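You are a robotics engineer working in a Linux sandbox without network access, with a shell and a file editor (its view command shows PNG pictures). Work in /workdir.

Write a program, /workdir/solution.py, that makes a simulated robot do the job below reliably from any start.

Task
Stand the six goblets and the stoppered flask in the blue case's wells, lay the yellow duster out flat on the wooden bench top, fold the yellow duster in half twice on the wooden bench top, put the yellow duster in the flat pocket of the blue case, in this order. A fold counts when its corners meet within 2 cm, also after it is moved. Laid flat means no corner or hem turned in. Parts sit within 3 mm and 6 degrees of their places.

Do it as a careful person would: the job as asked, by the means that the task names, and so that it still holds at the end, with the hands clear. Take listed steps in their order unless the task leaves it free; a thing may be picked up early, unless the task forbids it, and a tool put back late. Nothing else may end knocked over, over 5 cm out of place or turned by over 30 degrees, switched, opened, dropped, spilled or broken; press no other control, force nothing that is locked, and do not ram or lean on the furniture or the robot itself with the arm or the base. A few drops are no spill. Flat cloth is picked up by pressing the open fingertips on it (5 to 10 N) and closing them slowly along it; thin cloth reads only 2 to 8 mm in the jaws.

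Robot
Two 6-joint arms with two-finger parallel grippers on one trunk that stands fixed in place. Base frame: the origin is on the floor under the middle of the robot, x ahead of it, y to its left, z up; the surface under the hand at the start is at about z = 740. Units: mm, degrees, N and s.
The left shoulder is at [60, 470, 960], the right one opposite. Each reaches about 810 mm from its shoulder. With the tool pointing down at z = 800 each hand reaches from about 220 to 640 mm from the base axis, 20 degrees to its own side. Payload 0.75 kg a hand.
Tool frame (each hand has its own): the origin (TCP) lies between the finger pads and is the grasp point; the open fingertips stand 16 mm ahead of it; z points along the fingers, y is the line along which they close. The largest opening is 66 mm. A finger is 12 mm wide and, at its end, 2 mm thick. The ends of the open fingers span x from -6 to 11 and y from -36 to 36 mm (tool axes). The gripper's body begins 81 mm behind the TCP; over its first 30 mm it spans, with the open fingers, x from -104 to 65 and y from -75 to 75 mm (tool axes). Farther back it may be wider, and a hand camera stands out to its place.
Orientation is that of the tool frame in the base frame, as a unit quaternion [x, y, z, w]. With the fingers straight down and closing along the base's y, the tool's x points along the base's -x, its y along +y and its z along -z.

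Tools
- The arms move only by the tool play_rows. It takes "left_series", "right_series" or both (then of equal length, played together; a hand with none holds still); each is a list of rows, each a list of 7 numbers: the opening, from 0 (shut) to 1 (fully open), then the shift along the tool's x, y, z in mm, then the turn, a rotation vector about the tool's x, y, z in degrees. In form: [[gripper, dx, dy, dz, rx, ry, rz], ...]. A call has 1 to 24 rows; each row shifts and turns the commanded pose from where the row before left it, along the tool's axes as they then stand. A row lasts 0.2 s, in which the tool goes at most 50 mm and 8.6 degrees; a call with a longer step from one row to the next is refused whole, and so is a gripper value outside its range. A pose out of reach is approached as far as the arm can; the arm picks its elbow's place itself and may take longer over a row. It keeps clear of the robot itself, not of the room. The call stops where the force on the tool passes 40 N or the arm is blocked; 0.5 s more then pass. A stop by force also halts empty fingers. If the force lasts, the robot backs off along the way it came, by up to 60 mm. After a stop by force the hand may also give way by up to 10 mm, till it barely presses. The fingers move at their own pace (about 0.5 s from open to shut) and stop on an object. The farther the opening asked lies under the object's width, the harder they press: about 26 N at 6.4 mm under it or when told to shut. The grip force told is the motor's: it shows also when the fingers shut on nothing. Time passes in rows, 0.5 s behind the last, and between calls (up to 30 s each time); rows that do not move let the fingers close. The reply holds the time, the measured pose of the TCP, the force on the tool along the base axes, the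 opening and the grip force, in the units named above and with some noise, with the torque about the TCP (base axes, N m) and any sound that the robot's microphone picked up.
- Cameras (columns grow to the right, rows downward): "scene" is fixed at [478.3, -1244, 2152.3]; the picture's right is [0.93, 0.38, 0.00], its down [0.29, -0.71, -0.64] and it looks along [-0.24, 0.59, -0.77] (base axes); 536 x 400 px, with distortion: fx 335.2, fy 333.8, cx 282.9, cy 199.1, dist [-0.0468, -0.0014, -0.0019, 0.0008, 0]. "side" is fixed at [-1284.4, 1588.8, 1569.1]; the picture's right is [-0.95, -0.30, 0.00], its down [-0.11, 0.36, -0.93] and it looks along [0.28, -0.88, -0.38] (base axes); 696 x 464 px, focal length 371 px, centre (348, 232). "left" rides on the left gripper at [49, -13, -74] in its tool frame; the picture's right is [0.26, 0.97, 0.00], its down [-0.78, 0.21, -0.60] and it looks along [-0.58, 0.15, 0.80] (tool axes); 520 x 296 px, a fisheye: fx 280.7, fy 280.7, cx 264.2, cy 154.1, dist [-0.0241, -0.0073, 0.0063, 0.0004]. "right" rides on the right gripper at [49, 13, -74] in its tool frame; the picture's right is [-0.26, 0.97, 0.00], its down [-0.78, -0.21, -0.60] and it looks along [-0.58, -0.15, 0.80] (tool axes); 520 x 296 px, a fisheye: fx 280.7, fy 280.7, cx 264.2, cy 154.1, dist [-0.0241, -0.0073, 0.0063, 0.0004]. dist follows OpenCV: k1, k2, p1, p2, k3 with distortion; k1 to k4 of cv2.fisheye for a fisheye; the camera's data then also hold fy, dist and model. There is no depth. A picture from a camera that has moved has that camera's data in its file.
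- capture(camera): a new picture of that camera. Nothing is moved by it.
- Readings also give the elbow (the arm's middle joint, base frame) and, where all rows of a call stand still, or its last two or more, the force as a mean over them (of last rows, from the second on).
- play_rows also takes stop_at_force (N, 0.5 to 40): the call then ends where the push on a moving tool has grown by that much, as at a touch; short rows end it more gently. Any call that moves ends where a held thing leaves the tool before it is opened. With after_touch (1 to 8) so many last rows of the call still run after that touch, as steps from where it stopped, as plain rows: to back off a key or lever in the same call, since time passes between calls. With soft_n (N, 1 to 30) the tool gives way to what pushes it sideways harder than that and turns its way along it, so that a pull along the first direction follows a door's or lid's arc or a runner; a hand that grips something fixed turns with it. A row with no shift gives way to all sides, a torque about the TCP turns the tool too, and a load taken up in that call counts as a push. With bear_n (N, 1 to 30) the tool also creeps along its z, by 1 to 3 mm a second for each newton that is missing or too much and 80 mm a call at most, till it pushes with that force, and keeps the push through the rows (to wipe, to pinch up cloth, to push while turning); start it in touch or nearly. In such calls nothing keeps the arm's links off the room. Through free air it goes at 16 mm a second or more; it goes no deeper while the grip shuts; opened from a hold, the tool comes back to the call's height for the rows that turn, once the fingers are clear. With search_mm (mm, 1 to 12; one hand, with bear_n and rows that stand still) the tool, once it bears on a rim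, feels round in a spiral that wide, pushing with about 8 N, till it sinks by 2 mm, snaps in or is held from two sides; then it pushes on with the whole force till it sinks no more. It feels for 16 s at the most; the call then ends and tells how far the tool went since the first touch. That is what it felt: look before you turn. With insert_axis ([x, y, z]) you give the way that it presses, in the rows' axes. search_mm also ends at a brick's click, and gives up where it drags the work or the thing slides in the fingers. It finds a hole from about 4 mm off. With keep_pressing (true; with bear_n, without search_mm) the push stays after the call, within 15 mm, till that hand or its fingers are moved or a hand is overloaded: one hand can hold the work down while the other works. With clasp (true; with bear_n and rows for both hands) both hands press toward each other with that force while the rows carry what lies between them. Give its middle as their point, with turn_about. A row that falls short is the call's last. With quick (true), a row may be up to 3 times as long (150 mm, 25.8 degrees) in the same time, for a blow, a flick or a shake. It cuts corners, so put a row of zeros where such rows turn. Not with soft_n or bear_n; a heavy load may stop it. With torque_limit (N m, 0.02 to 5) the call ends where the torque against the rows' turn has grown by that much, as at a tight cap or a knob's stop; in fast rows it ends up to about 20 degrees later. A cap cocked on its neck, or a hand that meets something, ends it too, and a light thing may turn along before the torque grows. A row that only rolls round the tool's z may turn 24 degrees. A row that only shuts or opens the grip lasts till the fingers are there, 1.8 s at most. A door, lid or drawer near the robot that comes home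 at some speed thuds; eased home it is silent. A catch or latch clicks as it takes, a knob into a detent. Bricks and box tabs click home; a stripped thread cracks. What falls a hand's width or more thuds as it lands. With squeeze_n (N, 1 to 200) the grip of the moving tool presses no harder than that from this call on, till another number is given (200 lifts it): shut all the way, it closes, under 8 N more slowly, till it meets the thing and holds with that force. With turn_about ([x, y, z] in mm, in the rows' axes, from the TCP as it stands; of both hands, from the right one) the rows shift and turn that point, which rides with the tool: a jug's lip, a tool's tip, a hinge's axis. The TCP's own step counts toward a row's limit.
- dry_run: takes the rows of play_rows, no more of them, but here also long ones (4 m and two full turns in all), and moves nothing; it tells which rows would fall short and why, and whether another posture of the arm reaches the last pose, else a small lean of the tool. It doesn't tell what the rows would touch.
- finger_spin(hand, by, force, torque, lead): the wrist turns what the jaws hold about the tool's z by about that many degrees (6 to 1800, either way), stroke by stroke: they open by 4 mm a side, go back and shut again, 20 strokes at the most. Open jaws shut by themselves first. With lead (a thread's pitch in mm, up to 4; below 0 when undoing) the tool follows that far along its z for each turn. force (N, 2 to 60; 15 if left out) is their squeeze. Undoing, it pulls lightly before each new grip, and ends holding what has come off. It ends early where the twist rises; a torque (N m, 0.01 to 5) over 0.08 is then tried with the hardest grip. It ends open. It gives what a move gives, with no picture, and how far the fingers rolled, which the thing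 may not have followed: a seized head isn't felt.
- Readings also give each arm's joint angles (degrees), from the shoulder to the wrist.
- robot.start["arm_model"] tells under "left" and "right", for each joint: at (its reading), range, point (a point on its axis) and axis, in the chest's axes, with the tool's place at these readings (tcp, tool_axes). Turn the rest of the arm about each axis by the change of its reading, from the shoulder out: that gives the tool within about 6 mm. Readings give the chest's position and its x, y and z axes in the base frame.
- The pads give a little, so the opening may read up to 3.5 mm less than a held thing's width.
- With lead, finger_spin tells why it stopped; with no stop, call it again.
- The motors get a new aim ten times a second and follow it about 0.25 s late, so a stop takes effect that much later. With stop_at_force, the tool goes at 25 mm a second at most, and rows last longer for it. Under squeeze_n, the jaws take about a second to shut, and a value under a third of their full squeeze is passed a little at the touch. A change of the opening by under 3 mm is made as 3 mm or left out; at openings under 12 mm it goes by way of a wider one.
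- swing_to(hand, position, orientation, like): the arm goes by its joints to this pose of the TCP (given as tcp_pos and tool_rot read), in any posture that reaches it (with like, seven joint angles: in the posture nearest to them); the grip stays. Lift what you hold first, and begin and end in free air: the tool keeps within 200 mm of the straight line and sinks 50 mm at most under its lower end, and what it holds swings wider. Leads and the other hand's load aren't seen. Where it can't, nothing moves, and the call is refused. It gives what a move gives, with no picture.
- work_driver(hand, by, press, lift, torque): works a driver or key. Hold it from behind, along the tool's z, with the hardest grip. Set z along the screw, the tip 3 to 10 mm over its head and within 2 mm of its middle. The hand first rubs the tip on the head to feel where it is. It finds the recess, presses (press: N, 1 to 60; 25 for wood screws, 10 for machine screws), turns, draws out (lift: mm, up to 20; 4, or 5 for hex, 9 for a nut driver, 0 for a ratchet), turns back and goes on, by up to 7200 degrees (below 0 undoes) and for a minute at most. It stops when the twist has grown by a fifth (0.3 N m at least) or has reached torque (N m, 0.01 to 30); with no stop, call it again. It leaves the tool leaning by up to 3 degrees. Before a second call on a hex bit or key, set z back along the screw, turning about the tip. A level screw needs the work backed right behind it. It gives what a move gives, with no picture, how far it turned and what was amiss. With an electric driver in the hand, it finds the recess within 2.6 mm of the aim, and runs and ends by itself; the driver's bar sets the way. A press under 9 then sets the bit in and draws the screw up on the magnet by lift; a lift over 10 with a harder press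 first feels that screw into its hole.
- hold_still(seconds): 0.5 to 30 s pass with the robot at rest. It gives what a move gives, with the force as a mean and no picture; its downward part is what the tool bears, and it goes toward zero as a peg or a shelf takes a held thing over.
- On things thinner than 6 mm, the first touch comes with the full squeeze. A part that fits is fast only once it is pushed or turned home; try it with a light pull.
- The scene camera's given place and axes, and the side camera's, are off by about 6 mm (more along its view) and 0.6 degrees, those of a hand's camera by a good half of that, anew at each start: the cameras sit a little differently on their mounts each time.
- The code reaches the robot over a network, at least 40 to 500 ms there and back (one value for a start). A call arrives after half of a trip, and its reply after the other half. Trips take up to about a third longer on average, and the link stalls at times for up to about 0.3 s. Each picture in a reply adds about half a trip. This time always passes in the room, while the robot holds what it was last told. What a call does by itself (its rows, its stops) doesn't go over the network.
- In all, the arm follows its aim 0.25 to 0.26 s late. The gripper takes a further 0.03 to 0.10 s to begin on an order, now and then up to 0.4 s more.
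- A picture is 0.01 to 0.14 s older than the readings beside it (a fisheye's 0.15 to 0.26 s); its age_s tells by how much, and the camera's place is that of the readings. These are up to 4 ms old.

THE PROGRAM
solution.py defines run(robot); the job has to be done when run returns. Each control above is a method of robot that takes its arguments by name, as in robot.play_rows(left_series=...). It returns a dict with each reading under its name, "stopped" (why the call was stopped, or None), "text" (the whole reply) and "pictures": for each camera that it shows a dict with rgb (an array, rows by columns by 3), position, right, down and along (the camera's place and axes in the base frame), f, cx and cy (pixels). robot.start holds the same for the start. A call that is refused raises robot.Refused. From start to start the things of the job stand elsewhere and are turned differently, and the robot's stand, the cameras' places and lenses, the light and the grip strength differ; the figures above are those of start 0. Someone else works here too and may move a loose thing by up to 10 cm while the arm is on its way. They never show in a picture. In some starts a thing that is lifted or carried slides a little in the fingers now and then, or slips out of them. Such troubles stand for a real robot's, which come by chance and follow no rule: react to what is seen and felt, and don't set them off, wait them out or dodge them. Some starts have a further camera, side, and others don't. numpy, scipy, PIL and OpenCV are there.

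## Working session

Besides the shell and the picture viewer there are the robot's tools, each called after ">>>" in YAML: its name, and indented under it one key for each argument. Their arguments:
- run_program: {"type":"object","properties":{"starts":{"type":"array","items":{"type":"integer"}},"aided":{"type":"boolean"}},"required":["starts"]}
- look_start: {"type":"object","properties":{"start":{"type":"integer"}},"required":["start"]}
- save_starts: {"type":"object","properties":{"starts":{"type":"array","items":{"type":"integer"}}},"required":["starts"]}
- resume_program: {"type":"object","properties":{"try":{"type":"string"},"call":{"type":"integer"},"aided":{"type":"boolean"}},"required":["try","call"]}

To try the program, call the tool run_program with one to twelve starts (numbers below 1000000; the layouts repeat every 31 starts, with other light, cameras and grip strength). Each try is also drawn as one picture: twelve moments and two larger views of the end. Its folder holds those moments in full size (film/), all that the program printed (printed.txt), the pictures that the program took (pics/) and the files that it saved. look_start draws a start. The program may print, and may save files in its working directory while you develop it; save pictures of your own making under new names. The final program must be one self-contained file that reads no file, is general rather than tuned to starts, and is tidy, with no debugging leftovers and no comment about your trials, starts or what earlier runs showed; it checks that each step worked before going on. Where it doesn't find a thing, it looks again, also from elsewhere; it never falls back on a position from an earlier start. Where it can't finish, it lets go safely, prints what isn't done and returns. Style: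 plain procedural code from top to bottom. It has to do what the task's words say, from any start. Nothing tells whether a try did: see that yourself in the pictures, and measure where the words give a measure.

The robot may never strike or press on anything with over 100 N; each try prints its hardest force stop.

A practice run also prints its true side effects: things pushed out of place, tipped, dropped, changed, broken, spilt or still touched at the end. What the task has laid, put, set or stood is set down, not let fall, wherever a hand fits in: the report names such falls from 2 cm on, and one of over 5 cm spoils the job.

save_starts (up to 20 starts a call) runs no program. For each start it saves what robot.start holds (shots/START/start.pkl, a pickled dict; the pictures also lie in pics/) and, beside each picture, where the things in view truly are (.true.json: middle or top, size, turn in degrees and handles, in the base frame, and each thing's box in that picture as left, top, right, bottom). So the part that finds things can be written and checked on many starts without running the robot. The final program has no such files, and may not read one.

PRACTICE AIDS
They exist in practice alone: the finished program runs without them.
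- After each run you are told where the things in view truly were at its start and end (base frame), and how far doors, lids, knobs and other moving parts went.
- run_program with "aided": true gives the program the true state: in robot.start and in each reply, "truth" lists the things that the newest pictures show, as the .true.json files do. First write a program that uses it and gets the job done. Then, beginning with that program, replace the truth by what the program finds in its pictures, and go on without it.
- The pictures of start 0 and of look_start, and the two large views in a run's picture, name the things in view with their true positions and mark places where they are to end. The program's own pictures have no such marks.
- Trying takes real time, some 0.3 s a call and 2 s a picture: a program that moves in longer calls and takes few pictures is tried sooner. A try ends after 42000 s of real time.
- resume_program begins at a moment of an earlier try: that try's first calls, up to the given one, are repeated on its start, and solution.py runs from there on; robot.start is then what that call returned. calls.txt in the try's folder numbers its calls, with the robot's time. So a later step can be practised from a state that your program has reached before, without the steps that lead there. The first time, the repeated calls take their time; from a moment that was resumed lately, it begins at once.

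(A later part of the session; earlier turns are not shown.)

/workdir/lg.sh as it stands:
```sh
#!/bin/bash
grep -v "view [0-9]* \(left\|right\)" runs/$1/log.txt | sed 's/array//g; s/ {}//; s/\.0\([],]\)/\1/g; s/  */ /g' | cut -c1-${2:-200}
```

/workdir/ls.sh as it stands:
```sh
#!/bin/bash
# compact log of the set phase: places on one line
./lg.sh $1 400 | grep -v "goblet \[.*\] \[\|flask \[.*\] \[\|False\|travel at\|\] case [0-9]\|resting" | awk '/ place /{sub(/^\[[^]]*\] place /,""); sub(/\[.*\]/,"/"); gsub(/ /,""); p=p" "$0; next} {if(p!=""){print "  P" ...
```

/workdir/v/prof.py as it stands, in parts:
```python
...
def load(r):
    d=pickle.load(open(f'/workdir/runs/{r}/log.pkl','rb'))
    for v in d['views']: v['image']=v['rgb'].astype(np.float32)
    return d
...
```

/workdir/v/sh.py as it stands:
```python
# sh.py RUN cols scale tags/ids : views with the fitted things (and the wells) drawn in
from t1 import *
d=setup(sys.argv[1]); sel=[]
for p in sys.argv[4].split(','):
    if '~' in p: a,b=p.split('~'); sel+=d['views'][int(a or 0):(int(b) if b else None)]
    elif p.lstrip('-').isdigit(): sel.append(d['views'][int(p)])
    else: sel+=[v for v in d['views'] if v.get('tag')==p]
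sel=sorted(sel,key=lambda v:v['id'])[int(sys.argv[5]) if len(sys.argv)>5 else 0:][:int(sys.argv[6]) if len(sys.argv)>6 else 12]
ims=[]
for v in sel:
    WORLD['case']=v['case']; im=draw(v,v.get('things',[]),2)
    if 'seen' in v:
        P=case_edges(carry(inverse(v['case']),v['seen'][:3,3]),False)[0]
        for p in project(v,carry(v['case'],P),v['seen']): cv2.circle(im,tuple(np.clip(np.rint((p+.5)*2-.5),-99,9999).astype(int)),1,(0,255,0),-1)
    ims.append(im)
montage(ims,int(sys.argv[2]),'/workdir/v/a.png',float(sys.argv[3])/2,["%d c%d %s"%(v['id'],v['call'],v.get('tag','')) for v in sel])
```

>>> run_program:
  starts: [4,1,7,14]
  aided: true

```text
start 4: the program ran to its end; ended at 357 s after 182 calls; force stops 0; side effects: none; picture: runs/039_start4/film.png
truly, at the start (base frame, mm): small goblet middle [295.0, -262.0, 782.0], turned -166.0 degrees; small goblet middle [303.0, -333.0, 782.0], turned -4.0 degrees; small goblet middle [498.0, -204.0, 782.0], turned -86.0 degrees; small goblet middle [410.0, -313.0, 782.0], turned 13.0 degrees; small goblet middle [443.0, -256.0, 782.0], turned 39.0 degrees; small goblet middle [549.0, -399.0, 756.0], turned -2.0 degrees; engraved flask middle [587.0, -225.0, 805.0], turned 38.0 degrees; flask stopper middle [487.0, -391.0, 751.0], turned 5.0 degrees; yellow duster middle [582.0, 328.0, 755.0], its own corners [[500.0, 244.0, 751.0], [493.0, 325.0, 741.0], [648.0, 371.0, 741.0], [619.0, 240.0, 741.0]], 29% lying open; wooden bench top top [630.0, 60.0, 740.0], turned 90.0 degrees; flat pocket of the blue case top [385.0, -67.0, 756.0], turned 90.0 degrees; goblet set board middle [445.0, -160.0, 753.0], turned -90.0 degrees; blue presentation case middle [445.0, -67.0, 767.0],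 turned -90.0 degrees
truly, at the end (base frame, mm): small goblet middle [500.0, -94.0, 798.0], turned -154.0 degrees; small goblet middle [499.0, -143.0, 798.0], turned -28.0 degrees; small goblet middle [558.0, 2.0, 798.0], turned -110.0 degrees; small goblet middle [500.0, -46.0, 798.0], turned 48.0 degrees; small goblet middle [500.0, 2.0, 798.0], turned 27.0 degrees; small goblet middle [558.0, -142.0, 798.0], turned 88.0 degrees; engraved flask middle [558.0, -70.0, 821.0], turned 50.0 degrees; flask stopper middle [558.0, -71.0, 884.0], turned -155.0 degrees; yellow duster middle [582.0, 328.0, 755.0], its own corners [[500.0, 244.0, 751.0], [493.0, 325.0, 741.0], [648.0, 371.0, 741.0], [619.0, 240.0, 741.0]], 29% lying open; wooden bench top top [630.0, 60.0, 740.0], turned 90.0 degrees; flat pocket of the blue case top [379.0, -70.0, 756.0], turned 90.0 degrees; goblet set board middle [445.0, -160.0, 753.0], turned -90.0 degrees; blue presentation case middle [440.0, -70.0, 767.0], turned -90.0 degrees; goblet set leaflet middle [775.0, -148.0, 873.0], turned -89.0 degrees

start 1: the program ran to its end; ended at 265 s after 155 calls; force stops 0; side effects: ss stopper is still touched; picture: runs/039_start1/film.png
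truly, at the start (base frame, mm): small goblet middle [306.0, -279.0, 782.0], turned 85.0 degrees; small goblet middle [332.0, -335.0, 782.0], turned 36.0 degrees; small goblet middle [401.0, -325.0, 782.0], turned -32.0 degrees; small goblet middle [515.0, -308.0, 782.0], turned -166.0 degrees; small goblet middle [401.0, -255.0, 782.0], turned -5.0 degrees; small goblet middle [467.0, -230.0, 782.0], turned 77.0 degrees; engraved flask middle [555.0, -225.0, 805.0], turned -90.0 degrees; flask stopper middle [560.0, -310.0, 773.0], turned -90.0 degrees; yellow duster middle [497.0, 329.0, 756.0], its own corners [[417.0, 279.0, 741.0], [420.0, 354.0, 750.0], [600.0, 387.0, 741.0], [507.0, 237.0, 747.0]], 28% lying open; wooden bench top top [630.0, 60.0, 740.0], turned 90.0 degrees; flat pocket of the blue case top [384.0, -67.0, 756.0], turned 90.0 degrees; goblet set board middle [445.0, -160.0, 753.0], turned -90.0 degrees; blue presentation case middle [445.0, -67.0, 767.0], turned -90.0 degrees
truly, at the end (base frame, mm): small goblet middle [502.0, -94.0, 798.0], turned 122.0 degrees; small goblet middle [409.0, -324.0, 769.0], turned 98.0 degrees; small goblet middle [559.0, -142.0, 798.0], turned -20.0 degrees; small goblet middle [501.0, 3.0, 798.0], turned -142.0 degrees; small goblet middle [502.0, -46.0, 798.0], turned 20.0 degrees; small goblet middle [560.0, 2.0, 798.0], turned 17.0 degrees; engraved flask middle [560.0, -70.0, 821.0], turned -76.0 degrees; flask stopper middle [558.0, -70.0, 902.0], turned -77.0 degrees; yellow duster middle [497.0, 329.0, 756.0], its own corners [[417.0, 279.0, 741.0], [420.0, 354.0, 750.0], [600.0, 387.0, 741.0], [507.0, 237.0, 747.0]], 28% lying open; wooden bench top top [630.0, 60.0, 740.0], turned 90.0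 degrees; flat pocket of the blue case top [381.0, -70.0, 756.0], turned 90.0 degrees; blue presentation case middle [442.0, -70.0, 767.0], turned -90.0 degrees; goblet set board middle [445.0, -160.0, 753.0], turned -90.0 degrees; goblet set leaflet middle [799.0, -155.0, 873.0], turned -87.0 degrees
The stopper did not go into its place: a move of the right hand is out of its reach.
Traceback (most recent call last):
  File "solution.py", line 2169, in run
    main(Spy(robot))
    ~~~~^^^^^^^^^^^^
  File "solution.py", line 2240, in main
    stand_set()
    ~~~~~~~~~^^
  File "solution.py", line 2067, in stand_set
    things = transfer(*job) or survey_set()
             ~~~~~~~~^^^^^^
  File "solution.py", line 2044, in transfer
    raise GiveUp("the %s in the right hand cannot be put down" % kind)
<run_path>.GiveUp: the stopper in the right hand cannot be put down

start 7: the program ran to its end; ended at 388 s after 205 calls; force stops 0; side effects: none; picture: runs/039_start7/film.png
truly, at the start (base frame, mm): small goblet middle [320.0, -225.0, 782.0], turned -90.0 degrees; small goblet middle [300.0, -315.0, 782.0], turned 123.0 degrees; small goblet middle [395.0, -257.0, 782.0], turned 174.0 degrees; small goblet middle [390.0, -310.0, 782.0], turned -90.0 degrees; small goblet middle [377.0, -401.0, 756.0], turned -178.0 degrees; small goblet middle [478.0, -341.0, 782.0], turned -76.0 degrees; engraved flask middle [555.0, -225.0, 805.0], turned -90.0 degrees; flask stopper middle [514.0, -292.0, 771.0], turned -81.0 degrees; yellow duster middle [554.0, 333.0, 758.0], its own corners [[448.0, 322.0, 741.0], [501.0, 378.0, 746.0], [657.0, 340.0, 741.0], [588.0, 249.0, 741.0]], 26% lying open; wooden bench top top [630.0, 60.0, 740.0],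 turned 90.0 degrees; flat pocket of the blue case top [384.0, -67.0, 756.0], turned 90.0 degrees; goblet set board middle [445.0, -160.0, 753.0], turned -90.0 degrees; blue presentation case middle [445.0, -67.0, 767.0], turned -90.0 degrees
truly, at the end (base frame, mm): small goblet middle [501.0, -96.0, 798.0], turned -67.0 degrees; small goblet middle [502.0, -47.0, 798.0], turned 87.0 degrees; small goblet middle [560.0, -143.0, 798.0], turned -122.0 degrees; small goblet middle [501.0, 1.0, 798.0], turned -127.0 degrees; small goblet middle [502.0, -143.0, 798.0], turned 48.0 degrees; small goblet middle [560.0, 1.0, 798.0], turned -138.0 degrees; engraved flask middle [559.0, -71.0, 821.0], turned -64.0 degrees; flask stopper middle [558.0, -71.0, 883.0], turned -21.0 degrees; yellow duster middle [554.0, 333.0, 758.0], its own corners [[448.0, 322.0, 741.0], [501.0, 378.0, 746.0], [657.0, 340.0, 741.0], [588.0, 249.0, 741.0]], 26% lying open; wooden bench top top [630.0, 60.0, 740.0], turned 90.0 degrees; flat pocket of the blue case top [381.0, -72.0, 756.0], turned 90.0 degrees; goblet set board middle [445.0, -160.0, 753.0], turned -90.0 degrees; blue presentation case middle [441.0, -72.0, 767.0], turned -90.0 degrees; goblet set leaflet middle [790.0, -155.0, 873.0], turned -91.0 degrees
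The goblet did not go into its place: a move of the right hand is out of its reach.

start 14: the program ran to its end; ended at 451 s after 212 calls; force stops 0; side effects: none; picture: runs/039_start14/film.png
truly, at the start (base frame, mm): small goblet middle [320.0, -225.0, 782.0], turned -90.0 degrees; small goblet middle [308.0, -347.0, 782.0], turned -51.0 degrees; small goblet middle [453.0, -279.0, 782.0], turned -154.0 degrees; small goblet middle [379.0, -278.0, 782.0], turned 48.0 degrees; small goblet middle [460.0, -225.0, 782.0], turned -90.0 degrees; small goblet middle [492.0, -338.0, 782.0], turned 10.0 degrees; engraved flask middle [555.0, -225.0, 805.0], turned -90.0 degrees; flask stopper middle [620.0, -396.0, 751.0], turned -135.0 degrees; yellow duster middle [581.0, 344.0, 757.0], its own corners [[504.0, 335.0, 741.0], [515.0, 412.0, 741.0], [668.0, 326.0, 741.0], [557.0, 255.0, 741.0]], 27% lying open; wooden bench top top [630.0, 60.0, 740.0], turned 90.0 degrees; flat pocket of the blue case top [384.0, -67.0, 756.0], turned 90.0 degrees; goblet set board middle [445.0, -160.0, 753.0], turned -90.0 degrees; blue presentation case middle [445.0, -67.0, 767.0], turned -90.0 degrees
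truly, at the end (base frame, mm): small goblet middle [498.0, -98.0, 798.0], turned -69.0 degrees; small goblet middle [498.0, -147.0, 798.0], turned 7.0 degrees; small goblet middle [497.0, -50.0, 798.0], turned -118.0 degrees; small goblet middle [555.0, -146.0, 798.0], turned 48.0 degrees; small goblet middle [556.0, -2.0, 798.0], turned -141.0 degrees; small goblet middle [498.0, -2.0, 798.0], turned 69.0 degrees; engraved flask middle [555.0, -74.0, 821.0], turned -113.0 degrees; flask stopper middle [556.0, -74.0, 882.0], turned 12.0 degrees; yellow duster middle [581.0, 344.0, 757.0], its own corners [[504.0, 335.0, 741.0], [515.0, 412.0, 741.0], [668.0, 326.0, 741.0], [557.0, 255.0, 741.0]], 27% lying open; wooden bench top top [630.0, 60.0, 740.0], turned 90.0 degrees; flat pocket of the blue case top [377.0, -74.0, 756.0], turned 90.0 degrees; goblet set board middle [445.0, -160.0, 753.0], turned -90.0 degrees; blue presentation case middle [437.0, -75.0, 767.0], turned -90.0 degrees; goblet set leaflet middle [761.0, -178.0, 873.0], turned -88.0 degrees
```

```bash
cd /workdir && for s in 1; do echo == $s; ./ls.sh 039_start$s 150; done
```

```text
== 1
[17 20s] MARK calr call 17
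[25 29s] MARK set0 call 25
[25 29s] plan 19.1 ['goblet', (([ 466., -223., 806.]), -252, 35), (([562., 12., 822.]), 48, 35)]
[28 40s] take goblet [-1.7 1.3 0.8 -0.2 0. 0. ] 0.89
[31 44s] shut 31.2 [ 0.6 2.8 1.9 0.3 -0.2 0.2]
[33 47s] held [-0.7 0.5 -1. 0.3 1.1 0. ] 0.72
[34 51s] down [0.4 1. 0.9] [-15.5 -15.7 4.8] 31.1
  P (118,72)0.58/0.30/1.3,5
[44 64s] MARK set1 call 44
[44 64s] plan 21.5 ['goblet', (([ 518., -302., 805.]), 24, 20), (([504., 12., 821.]), 48, 20)]
[47 72s] take goblet [ 1. 1.1 -0.8 -0. -0.2 0. ] 0.75
[49 75s] shut 31.8 [ 2. 0.1 1. -0. -0.2 -0. ]
[51 80s] held [-0.3 0.6 1.1 1.1 -0.2 0. ] 0.76
[52 84s] down [ 0.2 -0.9 -0.8] [-19.6 -21.7 4.3] 31.8
  P (118,72)0.59/0.31/0.5,4 (60,72)0.54/0.23/1.8,4
[62 97s] MARK set2 call 62
[62 97s] plan 22.4 ['goblet', (([ 403., -249., 804.]), 36, 10), (([502., -36., 821.]), 60, 10)]
[65 103s] take goblet [ 0.2 -0.6 0.9 -0.1 -0.3 0. ] 0.85
[67 107s] shut 31.9 [ 0.9 1.7 0.4 0.4 -0. 0.1]
[69 111s] held [ 0. 0.8 -0.4 0.9 -0.2 0. ] 0.65
[70 114s] down [-0.2 0.4 -0.7] [-15.5 -15.3 3. ] 31.9
  P (118,72)0.60/0.29/0.6,3 (60,72)0.60/0.24/2.1,6 (60,24)0.50/0.32/2.8,5
[80 127s] MARK set3 call 80
[80 127s] plan 22.7 ['goblet', (([ 404., -320., 804.]), 24, 5), (([ 562., -133., 820.]), 36, 5)]
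[83 132s] take goblet [-0.1 -0.1 0.5 0.1 -0.4 0. ] 0.77
[85 135s] shut 31.8 [ 0.4 -1. -0.2 -0.1 0.1 -0.1]
[87 139s] held [ 0.7 0.1 -1. -0.2 0.3 -0. ] 0.83
[88 142s] down [-0.2 0.2 -2.2] [-22.5 -15.1 -0.1] 31.8
  P (118,72)0.57/0.29/0.6,3 (60,72)0.59/0.24/2.2,5 (60,24)0.52/0.33/3,6 (118,-72)0.56/0.39/1.7,2
[98 155s] MARK set4 call 98
[98 155s] plan 21.1 ['goblet', (([ 335., -333., 799.]), -24, 0), (([501., -86., 815.]), 72, 0)]
[101 163s] take goblet [-0.3 -0.1 -0. 0. -0. 0. ] 0.0
  P (118,72)0.63/0.33/0.8,4 (60,72)0.49/0.21/2.5,4 (60,24)0.54/0.35/3,6 (118,-72)0.63/0.44/1.8,2
[109 174s] MARK set5 call 109
[109 174s] plan 2.0 ['goblet', (([ 308., -274., 804.]), 36, 5), (([502., -86., 820.]), 72, 5)]
[112 182s] take goblet [ 0. 0.2 0.5 0.3 -0.5 -0. ] 0.77
[115 186s] shut 31.9 [-0.6 1.2 1.2 0.2 -0.1 0.3]
[117 190s] held [ 0.4 0. 0.7 0.2 -0.9 -0. ] 0.59
[118 194s] down [ 0.2 0.5 -0.9] [-19. -16. 3.2] 31.9
  P (118,72)0.59/0.27/0.6,4 (60,72)0.53/0.24/2.9,5 (60,24)0.58/0.33/2.9,5 (118,-72)0.62/0.42/1.8,2 (60,-24)0.54/0.34/2.8,6
[128 207s] MARK set6 call 128
[128 207s] plan -inf None
[128 207s] plan -inf None
[128 207s] plan -inf None
[128 207s] plan -inf None
[128 207s] plan -inf None
[128 207s] plan 22.7 ['flask', (([ 557., -219., 859.]), 24, 20), (([559., -63., 875.]), 36, 20)]
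[131 225s] take flask [-0.3 0.3 0.3 0. 0. -0. ] 0.79
[134 229s] shut 21.3 [ 0.3 0. 2. 0. -0.1 -0.1]
[136 234s] held [-0.5 -0.1 -0.4 0. 0.5 0. ] 0.7
[137 237s] down [-1.1 0.2 0.6] [2.1 3. 7.5] 21.2
  P (118,72)0.61/0.27/0.9,4 (60,72)0.47/0.25/2.9,5 (60,24)0.55/0.33/1.4,4 (118,-72)0.55/0.46/2.4,3 (60,-24)0.54/0.33/3.1,6 (118,0)0.84/0.44/0.6,1 mout
[147 250s] MARK set7 call 147
[147 250s] plan 5.8 ['stopper', (([ 560., -304., 786.]), 24, 20), (([557., -64., 895.]), 36, 20)]
[150 257s] take stopper [ 0.1 -0.2 0.3 -0. 0.1 0. ] 0.96
[153 261s] shut 20.5 [ 2.1 -0.5 0.5 0.1 0.1 -0.2]
[155 265s] held [-1.1 0.5 3. 5.4 -7. -0. ] 0.32
[155 265s] flask [ 1. 1.2 0.7 0. 0. -0. ] 0.75
[155 265s] trouble a move of the right hand is out of its reach
[155 265s] trouble the stopper in the right hand cannot be put down
[155 265s] Traceback (most recent call last):
 File "solution.py", line 2169, in run
 main(Spy(robot))
 ~~~~^^^^^^^^^^^^
 File "solution.py", line 2240, in main
 stand_set()
 ~~~~~~~~~^^
 File "solution.py", line 2067, in stand_set
 things = transfer(*job) or survey_set()
 ~~~~~~~~^^^^^^
 File "solution.py", line 2044, in transfer
 raise GiveUp("the %s in the right hand cannot be put down" % kind)
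<run_path>.GiveUp: the stopper in the right hand cannot be put down

[155 265s] real time 255
```

```bash
cd /workdir/v && python3 - <<'EOF'
import pickle
d=pickle.load(open('/workdir/runs/039_start1/log.pkl','rb'))
last=None
for n,name,k,text,truth in d['calls']:
    g=[(t['centre'],t.get('tilt')) for t in truth or [] if t['name']=='small goblet' and t['centre'][1]<-300 and t['centre'][0]<480]
    if g and g!=last and 80<n<112: print(n,name,g); last=g
EOF
for s in 4 7 14; do echo == $s; ../ls.sh 039_start$s 150 2>/dev/null | tail -0; done; cd ..;  for s in 4 7 14; do echo == $s; ./ls.sh 039_start$s 130 | grep -v "  P \|MARK\|shut" | awk '/stopper/{p=1} p||/trouble|-inf|stopped/'; done; cd v;  python3 sh.py 039_start1 2 1.3 take,held 8 1; cp a.png b.png; python3 sh.py 039_start1 2 1.3 take,held 13 2
```

```text
81 play_rows [([332.0, -335.0, 782.0], 0), ([401.0, -325.0, 782.0], 0)]
85 play_rows [([332.0, -335.0, 782.0], 0), ([401.0, -326.0, 782.0], 0)]
86 play_rows [([332.0, -335.0, 782.0], 0)]
99 play_rows [([414.0, -323.0, 775.0], 103)]
100 play_rows [([409.0, -324.0, 769.0], 88)]
== 4
== 7
== 14
== 4
[154 302s] plan -12.4 ['stopper', (([ 499., -373., 760.]), -267, 17), (([568., -74., 891.]), -264, 70)]
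[157 312s] take stopper [ -3.5 33.1 -0.6 0. -0. -177. ] 0.6
[157 312s] plan 9.3 ['stopper', (([ 500., -398., 757.]), -84, 37), (([565., -70., 894.]), 60, 50)]
[161 321s] take stopper [ 0.1 0.2 1.9 6.2 0.5 -1.4] 0.9
[166 332s] held [ 1.4 0.5 -1. 2. -1.3 0. ] 0.61
[166 332s] flask [ 0.2 0.2 1.3 0.1 -0.1 -0. ] 0.73
[167 335s] down [-2.2 1.3 4.9] [ 0.6 -0.2 9.7] 20.6
[168 337s] press [ 1.1 0.6 2.8 0.3 -0.4 -0.2] F [-0.8 -0.2 11.3] 20.6
[169 338s] press [-0.8 -0.3 0.7 -0.1 0.2 0.2] F [ 2.7 1.9 13.2] 20.6
[170 340s] press [-0.4 -0.4 0.5 -0.1 0. 0.1] F [ 9.1 5.4 18.5] 20.6
[171 341s] press [-0.8 -1.3 -0. -0.1 0.3 0. ] F [-0.6 -0.4 20.7] 20.6
[182 356s] SET DONE
[182 356s] real time 330
== 7
[88 172s] trouble a move of the right hand is out of its reach
[180 346s] plan 13.3 ['stopper', (([ 507., -284., 784.]), -12, 20), (([549., -62., 895.]), 48, 20)]
[183 354s] take stopper [ 1.5 -0.1 0.1 -0. 0.1 0. ] 0.64
[188 363s] held [-1. -0.4 -0.2 -0.2 0.8 0. ] 0.51
[188 363s] flask [ 0.8 1.5 0.4 -0.3 0.2 0. ] 0.71
[189 366s] down [-3.1 1.4 4.2] [13. 10.3 10.9] 20.4
[190 367s] press [ 0.4 -0.5 3.4 -0.1 -0.1 -0. ] F [-0.2 -0.8 9.8] 20.4
[191 368s] press [-0.8 -1.5 -0.2 -0.1 0. -0. ] F [ 9.3 7.4 14.7] 20.4
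[192 370s] press [-0.5 -1.7 -1. -0.1 0.4 0.1] F [-3.3 -3.1 15.8] 20.6
[193 371s] press [-1.3 -2.6 -2.9 -0.4 0.8 0. ] F [-0.7 -1.9 19.7] 20.6
[194 372s] press [-0.8 -1.9 -5.5 -0.5 0.8 -0.2] F [ 5.6 3.4 24.8] 20.6
[205 387s] SET DONE
[205 387s] real time 364
== 14
[165 344s] plan -inf None
[165 344s] plan 0.7 ['stopper', (([ 619., -404., 762.]), -222, 7), (([ 418., -277., 770.]), 24, 35)]
[169 361s] take stopper [ 24.4 -22.7 -13.1 35. -33.9 169. ] 0.7
[169 361s] plan 5.2 ['stopper', (([ 613., -397., 757.]), -226, 35), (([555., -83., 894.]), 12, 50)]
[172 367s] take stopper [0. 0. 0. 0. 0. 0.] 0.08
[180 383s] plan -13.3 ['stopper', (([ 557., -423., 755.]), -56, 37), (([551., -78., 889.]), -24, 80)]
[183 392s] take stopper [ 5.4 3.8 -6.1 -21. -8.9 -22.5] 0.68
[183 392s] plan 8.0 ['stopper', (([ 552., -422., 761.]), -259, 49), (([551., -78., 888.]), -204, 45)]
[187 402s] take stopper [-0.7 0. -0.4 -0.4 -0. -0.8] 0.63
[192 414s] held [ 0.1 -0.1 -0.4 -0.3 -0.2 0. ] 0.48
[192 414s] flask [-1.1 0.6 -0.1 -0.1 -0.1 -0. ] 0.93
[193 417s] down [ 1.6 1.8 10.5] [ 5.7 10.4 12.6] 20.4
[195 419s] held [-1.7 -1.2 -0.1 -0.4 1. 0. ] 0.57
[195 419s] flask [0. 0. 0. 0. 0. 0.] 0.0
[196 423s] down [-0.6 0.7 3.6] [-0.1 2.2 8.4] 20.4
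[197 424s] press [-1. 0.8 2. -0.1 -0.3 0.3] F [ -9.2 -10.5 10. ] 20.4
[198 426s] press [-0.8 0.6 -0.8 -0.2 -0.3 0. ] F [ 3.8 7. 14.4] 20.4
[199 427s] press [-1. 0.4 -2.1 -0.3 0.3 0.3] F [-4.7 -4.5 15.7] 20.4
[200 429s] press [-0.8 0.2 -2.2 -0.5 0.2 0.1] F [-7.1 -7.4 18.3] 20.4
[201 430s] press [-0.7 0.4 -3.6 -0.5 0.1 0.2] F [ 3.2 6.5 25.5] 20.4
[212 450s] SET DONE
[212 450s] real time 387
```

View /workdir/v/a.png

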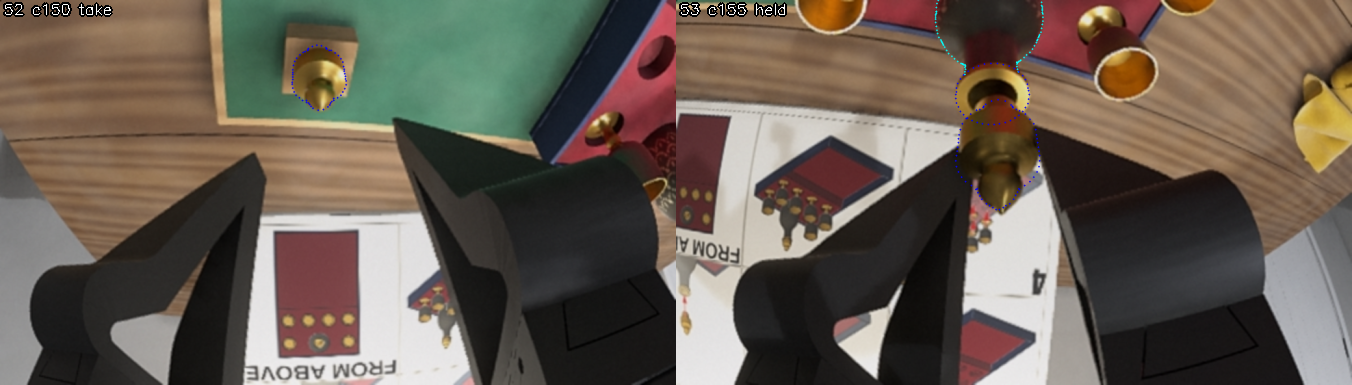

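```bash
cd /workdir; grep -v "False\|resting\|\] case\| place " runs/039_start7/log.txt | awk '/MARK set3/,/MARK set5/' | cut -c1-170 | grep -v "goblet \[.*\] \[\|flask \[.*\] \["; grep "resting goblet" runs/039_start1/log.txt | tail -4 | cut -c1-150
```

```text
[81 154s] MARK set3 call 81
[81 154s] plan 22.9 ['goblet', (array([ 390., -248.,  804.]), 36, 5), (array([ 554., -130.,  820.]), 36, 5)]
[81 154s] travel at 864 rows 1 10 2
[84 165s] take goblet [ 1.   0.2  0.8  0.1 -0.3  0. ] 0.76
[85 167s]  at [ 0.5  0.1  0.4 -0.1 -0.1 -0.2]
[86 168s]  shut 32.1 [ 0.4  0.1  0.2 -0.1 -0.1  0.1]
[86 168s] travel at 840 rows 3 8 2
[88 172s] held [ 17.9  10.5   4.6  10.9 -20.1   1. ] 0.49
[88 172s]  side 210 aim [ 0.  0. -0.] 0 0
[88 172s] trouble a move of the right hand is out of its reach
[88 172s] travel at 854 rows 1 7 3
[90 176s] held [-21.8 -20.8  -0.7 -19.   20.7   1.8] 0.79
[90 176s]  side 225 aim [0. 0. 0.] 0 0
[91 180s]  down [-1.9  0.1  0.7] [ 0.3  0.  10. ] 31.9
[93 183s] travel at 875 rows 1 10 2
[101 194s] MARK set4 call 101
[101 194s] plan 22.2 ['goblet', (array([ 411., -257.,  804.]), 24, 5), (array([ 553., -129.,  820.]), 72, 5)]
[101 194s] travel at 864 rows 1 8 2
[104 204s] take goblet [ 0.8  0.   1.  -0.4 -0.2 -0. ] 0.76
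[106 208s]  at [ 0.3 -0.7  0.8 -0.1 -0.  -0.2]
[107 209s]  shut 31.9 [-0.3 -1.1  0.1 -0.1  0.2 -0.1]
[107 209s] travel at 825 rows 2 8 2
[109 212s] held [ 0.6  1.6  0.8  0.8 -0.2  0. ] 0.77
[109 212s]  side 240 aim [-0.1  0.3  0.4] 0 0
[110 216s]  down [-0.2  2.   0.1] [-20.4 -13.3   3.2] 31.9
[112 219s] travel at 869 rows 1 8 2
[120 230s] MARK set5 call 120
[109 174s]   resting goblet [ 383. -327.  760.] 0.36 [ 410.  -323.4  768.2] [0.99, 0.1, 0.03] 0.25
[128 207s]   resting goblet [ 385. -327.  760.] 0.39 [ 409.7 -320.9  768.3] [0.99, 0.16, -0.02] 0.55
[147 250s]   resting goblet [ 385. -327.  760.] 0.39 [ 411.1 -326.6  767.8] [0.99, 0.08, 0.07] 0.29
```

```bash
cd /workdir/v; python3 - <<'EOF'
import pickle
d=pickle.load(open('/workdir/runs/039_start7/log.pkl','rb'))
print([v['id'] for v in d['views'] if v['call'] in (88,90)])
d=pickle.load(open('/workdir/runs/039_start1/log.pkl','rb'))
print([v['id'] for v in d['views'] if 122<=v['call']<=128])
EOF
python3 sh.py 039_start7 2 1.3 31,32; cp a.png b.png; python3 sh.py 039_start1 2 1.3 43,44; python3 -c "
import cv2,numpy as np
cv2.imwrite('a.png',np.vstack([cv2.imread('b.png'),cv2.imread('a.png')]))"
```

```text
[30, 31]
[42, 43, 44, 45]
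```

View /workdir/v/a.png

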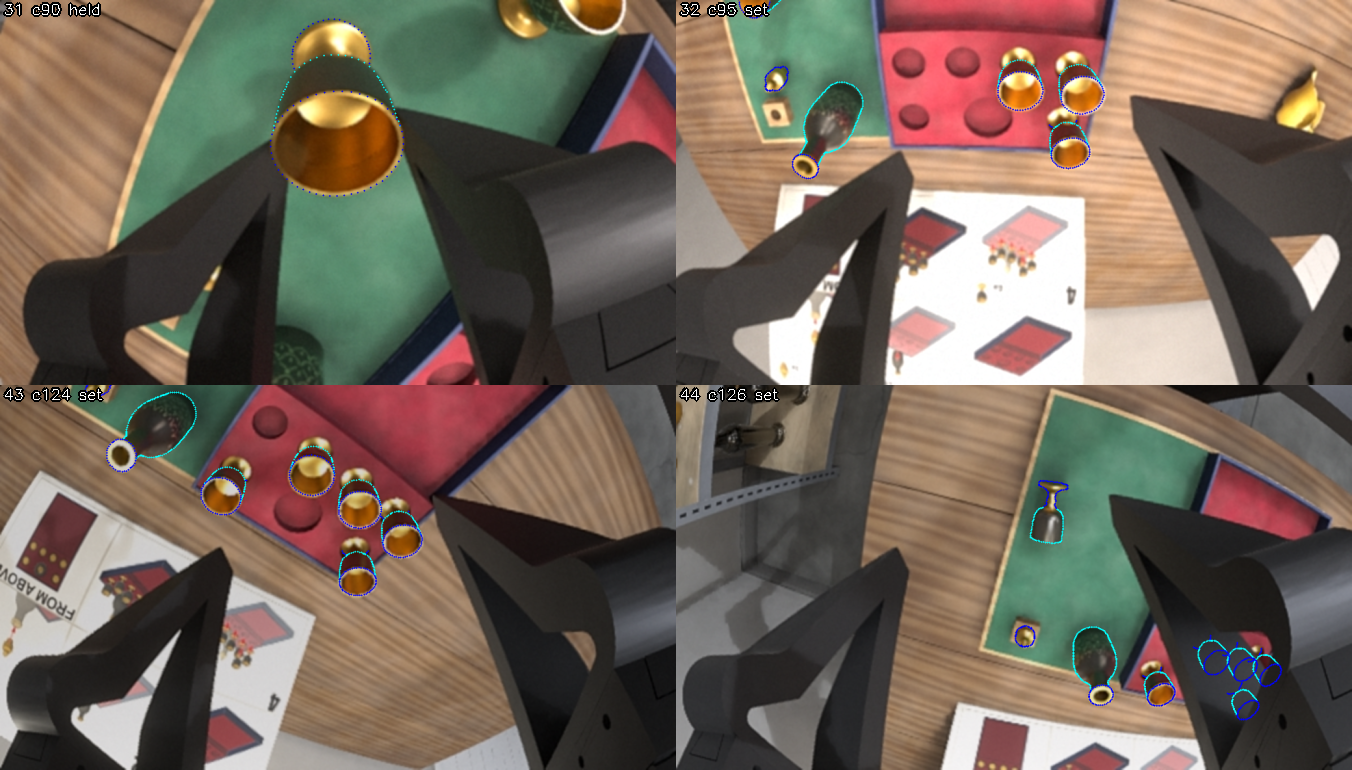

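```bash
cd /workdir/v; python3 - <<'EOF'
import pickle
d=pickle.load(open('/workdir/runs/039_start7/log.pkl','rb'))
for n,name,k,text,truth in d['calls']:
    if 85<=n<=91: print(n,name,[(t['centre'],t.get('tilt')) for t in truth or [] if t['name']=='small goblet' and (t['centre'][2]>800 or t['centre'][1]>-260 and t['centre'][1]<-200)])
EOF
python3 sh.py 039_start7 2 1.3 30
```

```text
85 play_rows [([320.0, -225.0, 782.0], 0), ([395.0, -257.0, 782.0], 0)]
86 play_rows [([320.0, -225.0, 782.0], 0), ([395.0, -257.0, 782.0], 0)]
87 play_rows [([320.0, -225.0, 782.0], 0), ([556.0, -142.0, 811.0], 10)]
88 capture [([320.0, -225.0, 782.0], 0), ([556.0, -142.0, 811.0], 10)]
89 play_rows [([320.0, -225.0, 782.0], 0), ([404.0, -278.0, 804.0], 28)]
90 capture [([320.0, -225.0, 782.0], 0), ([404.0, -278.0, 804.0], 28)]
91 play_rows [([320.0, -225.0, 782.0], 0)]
```

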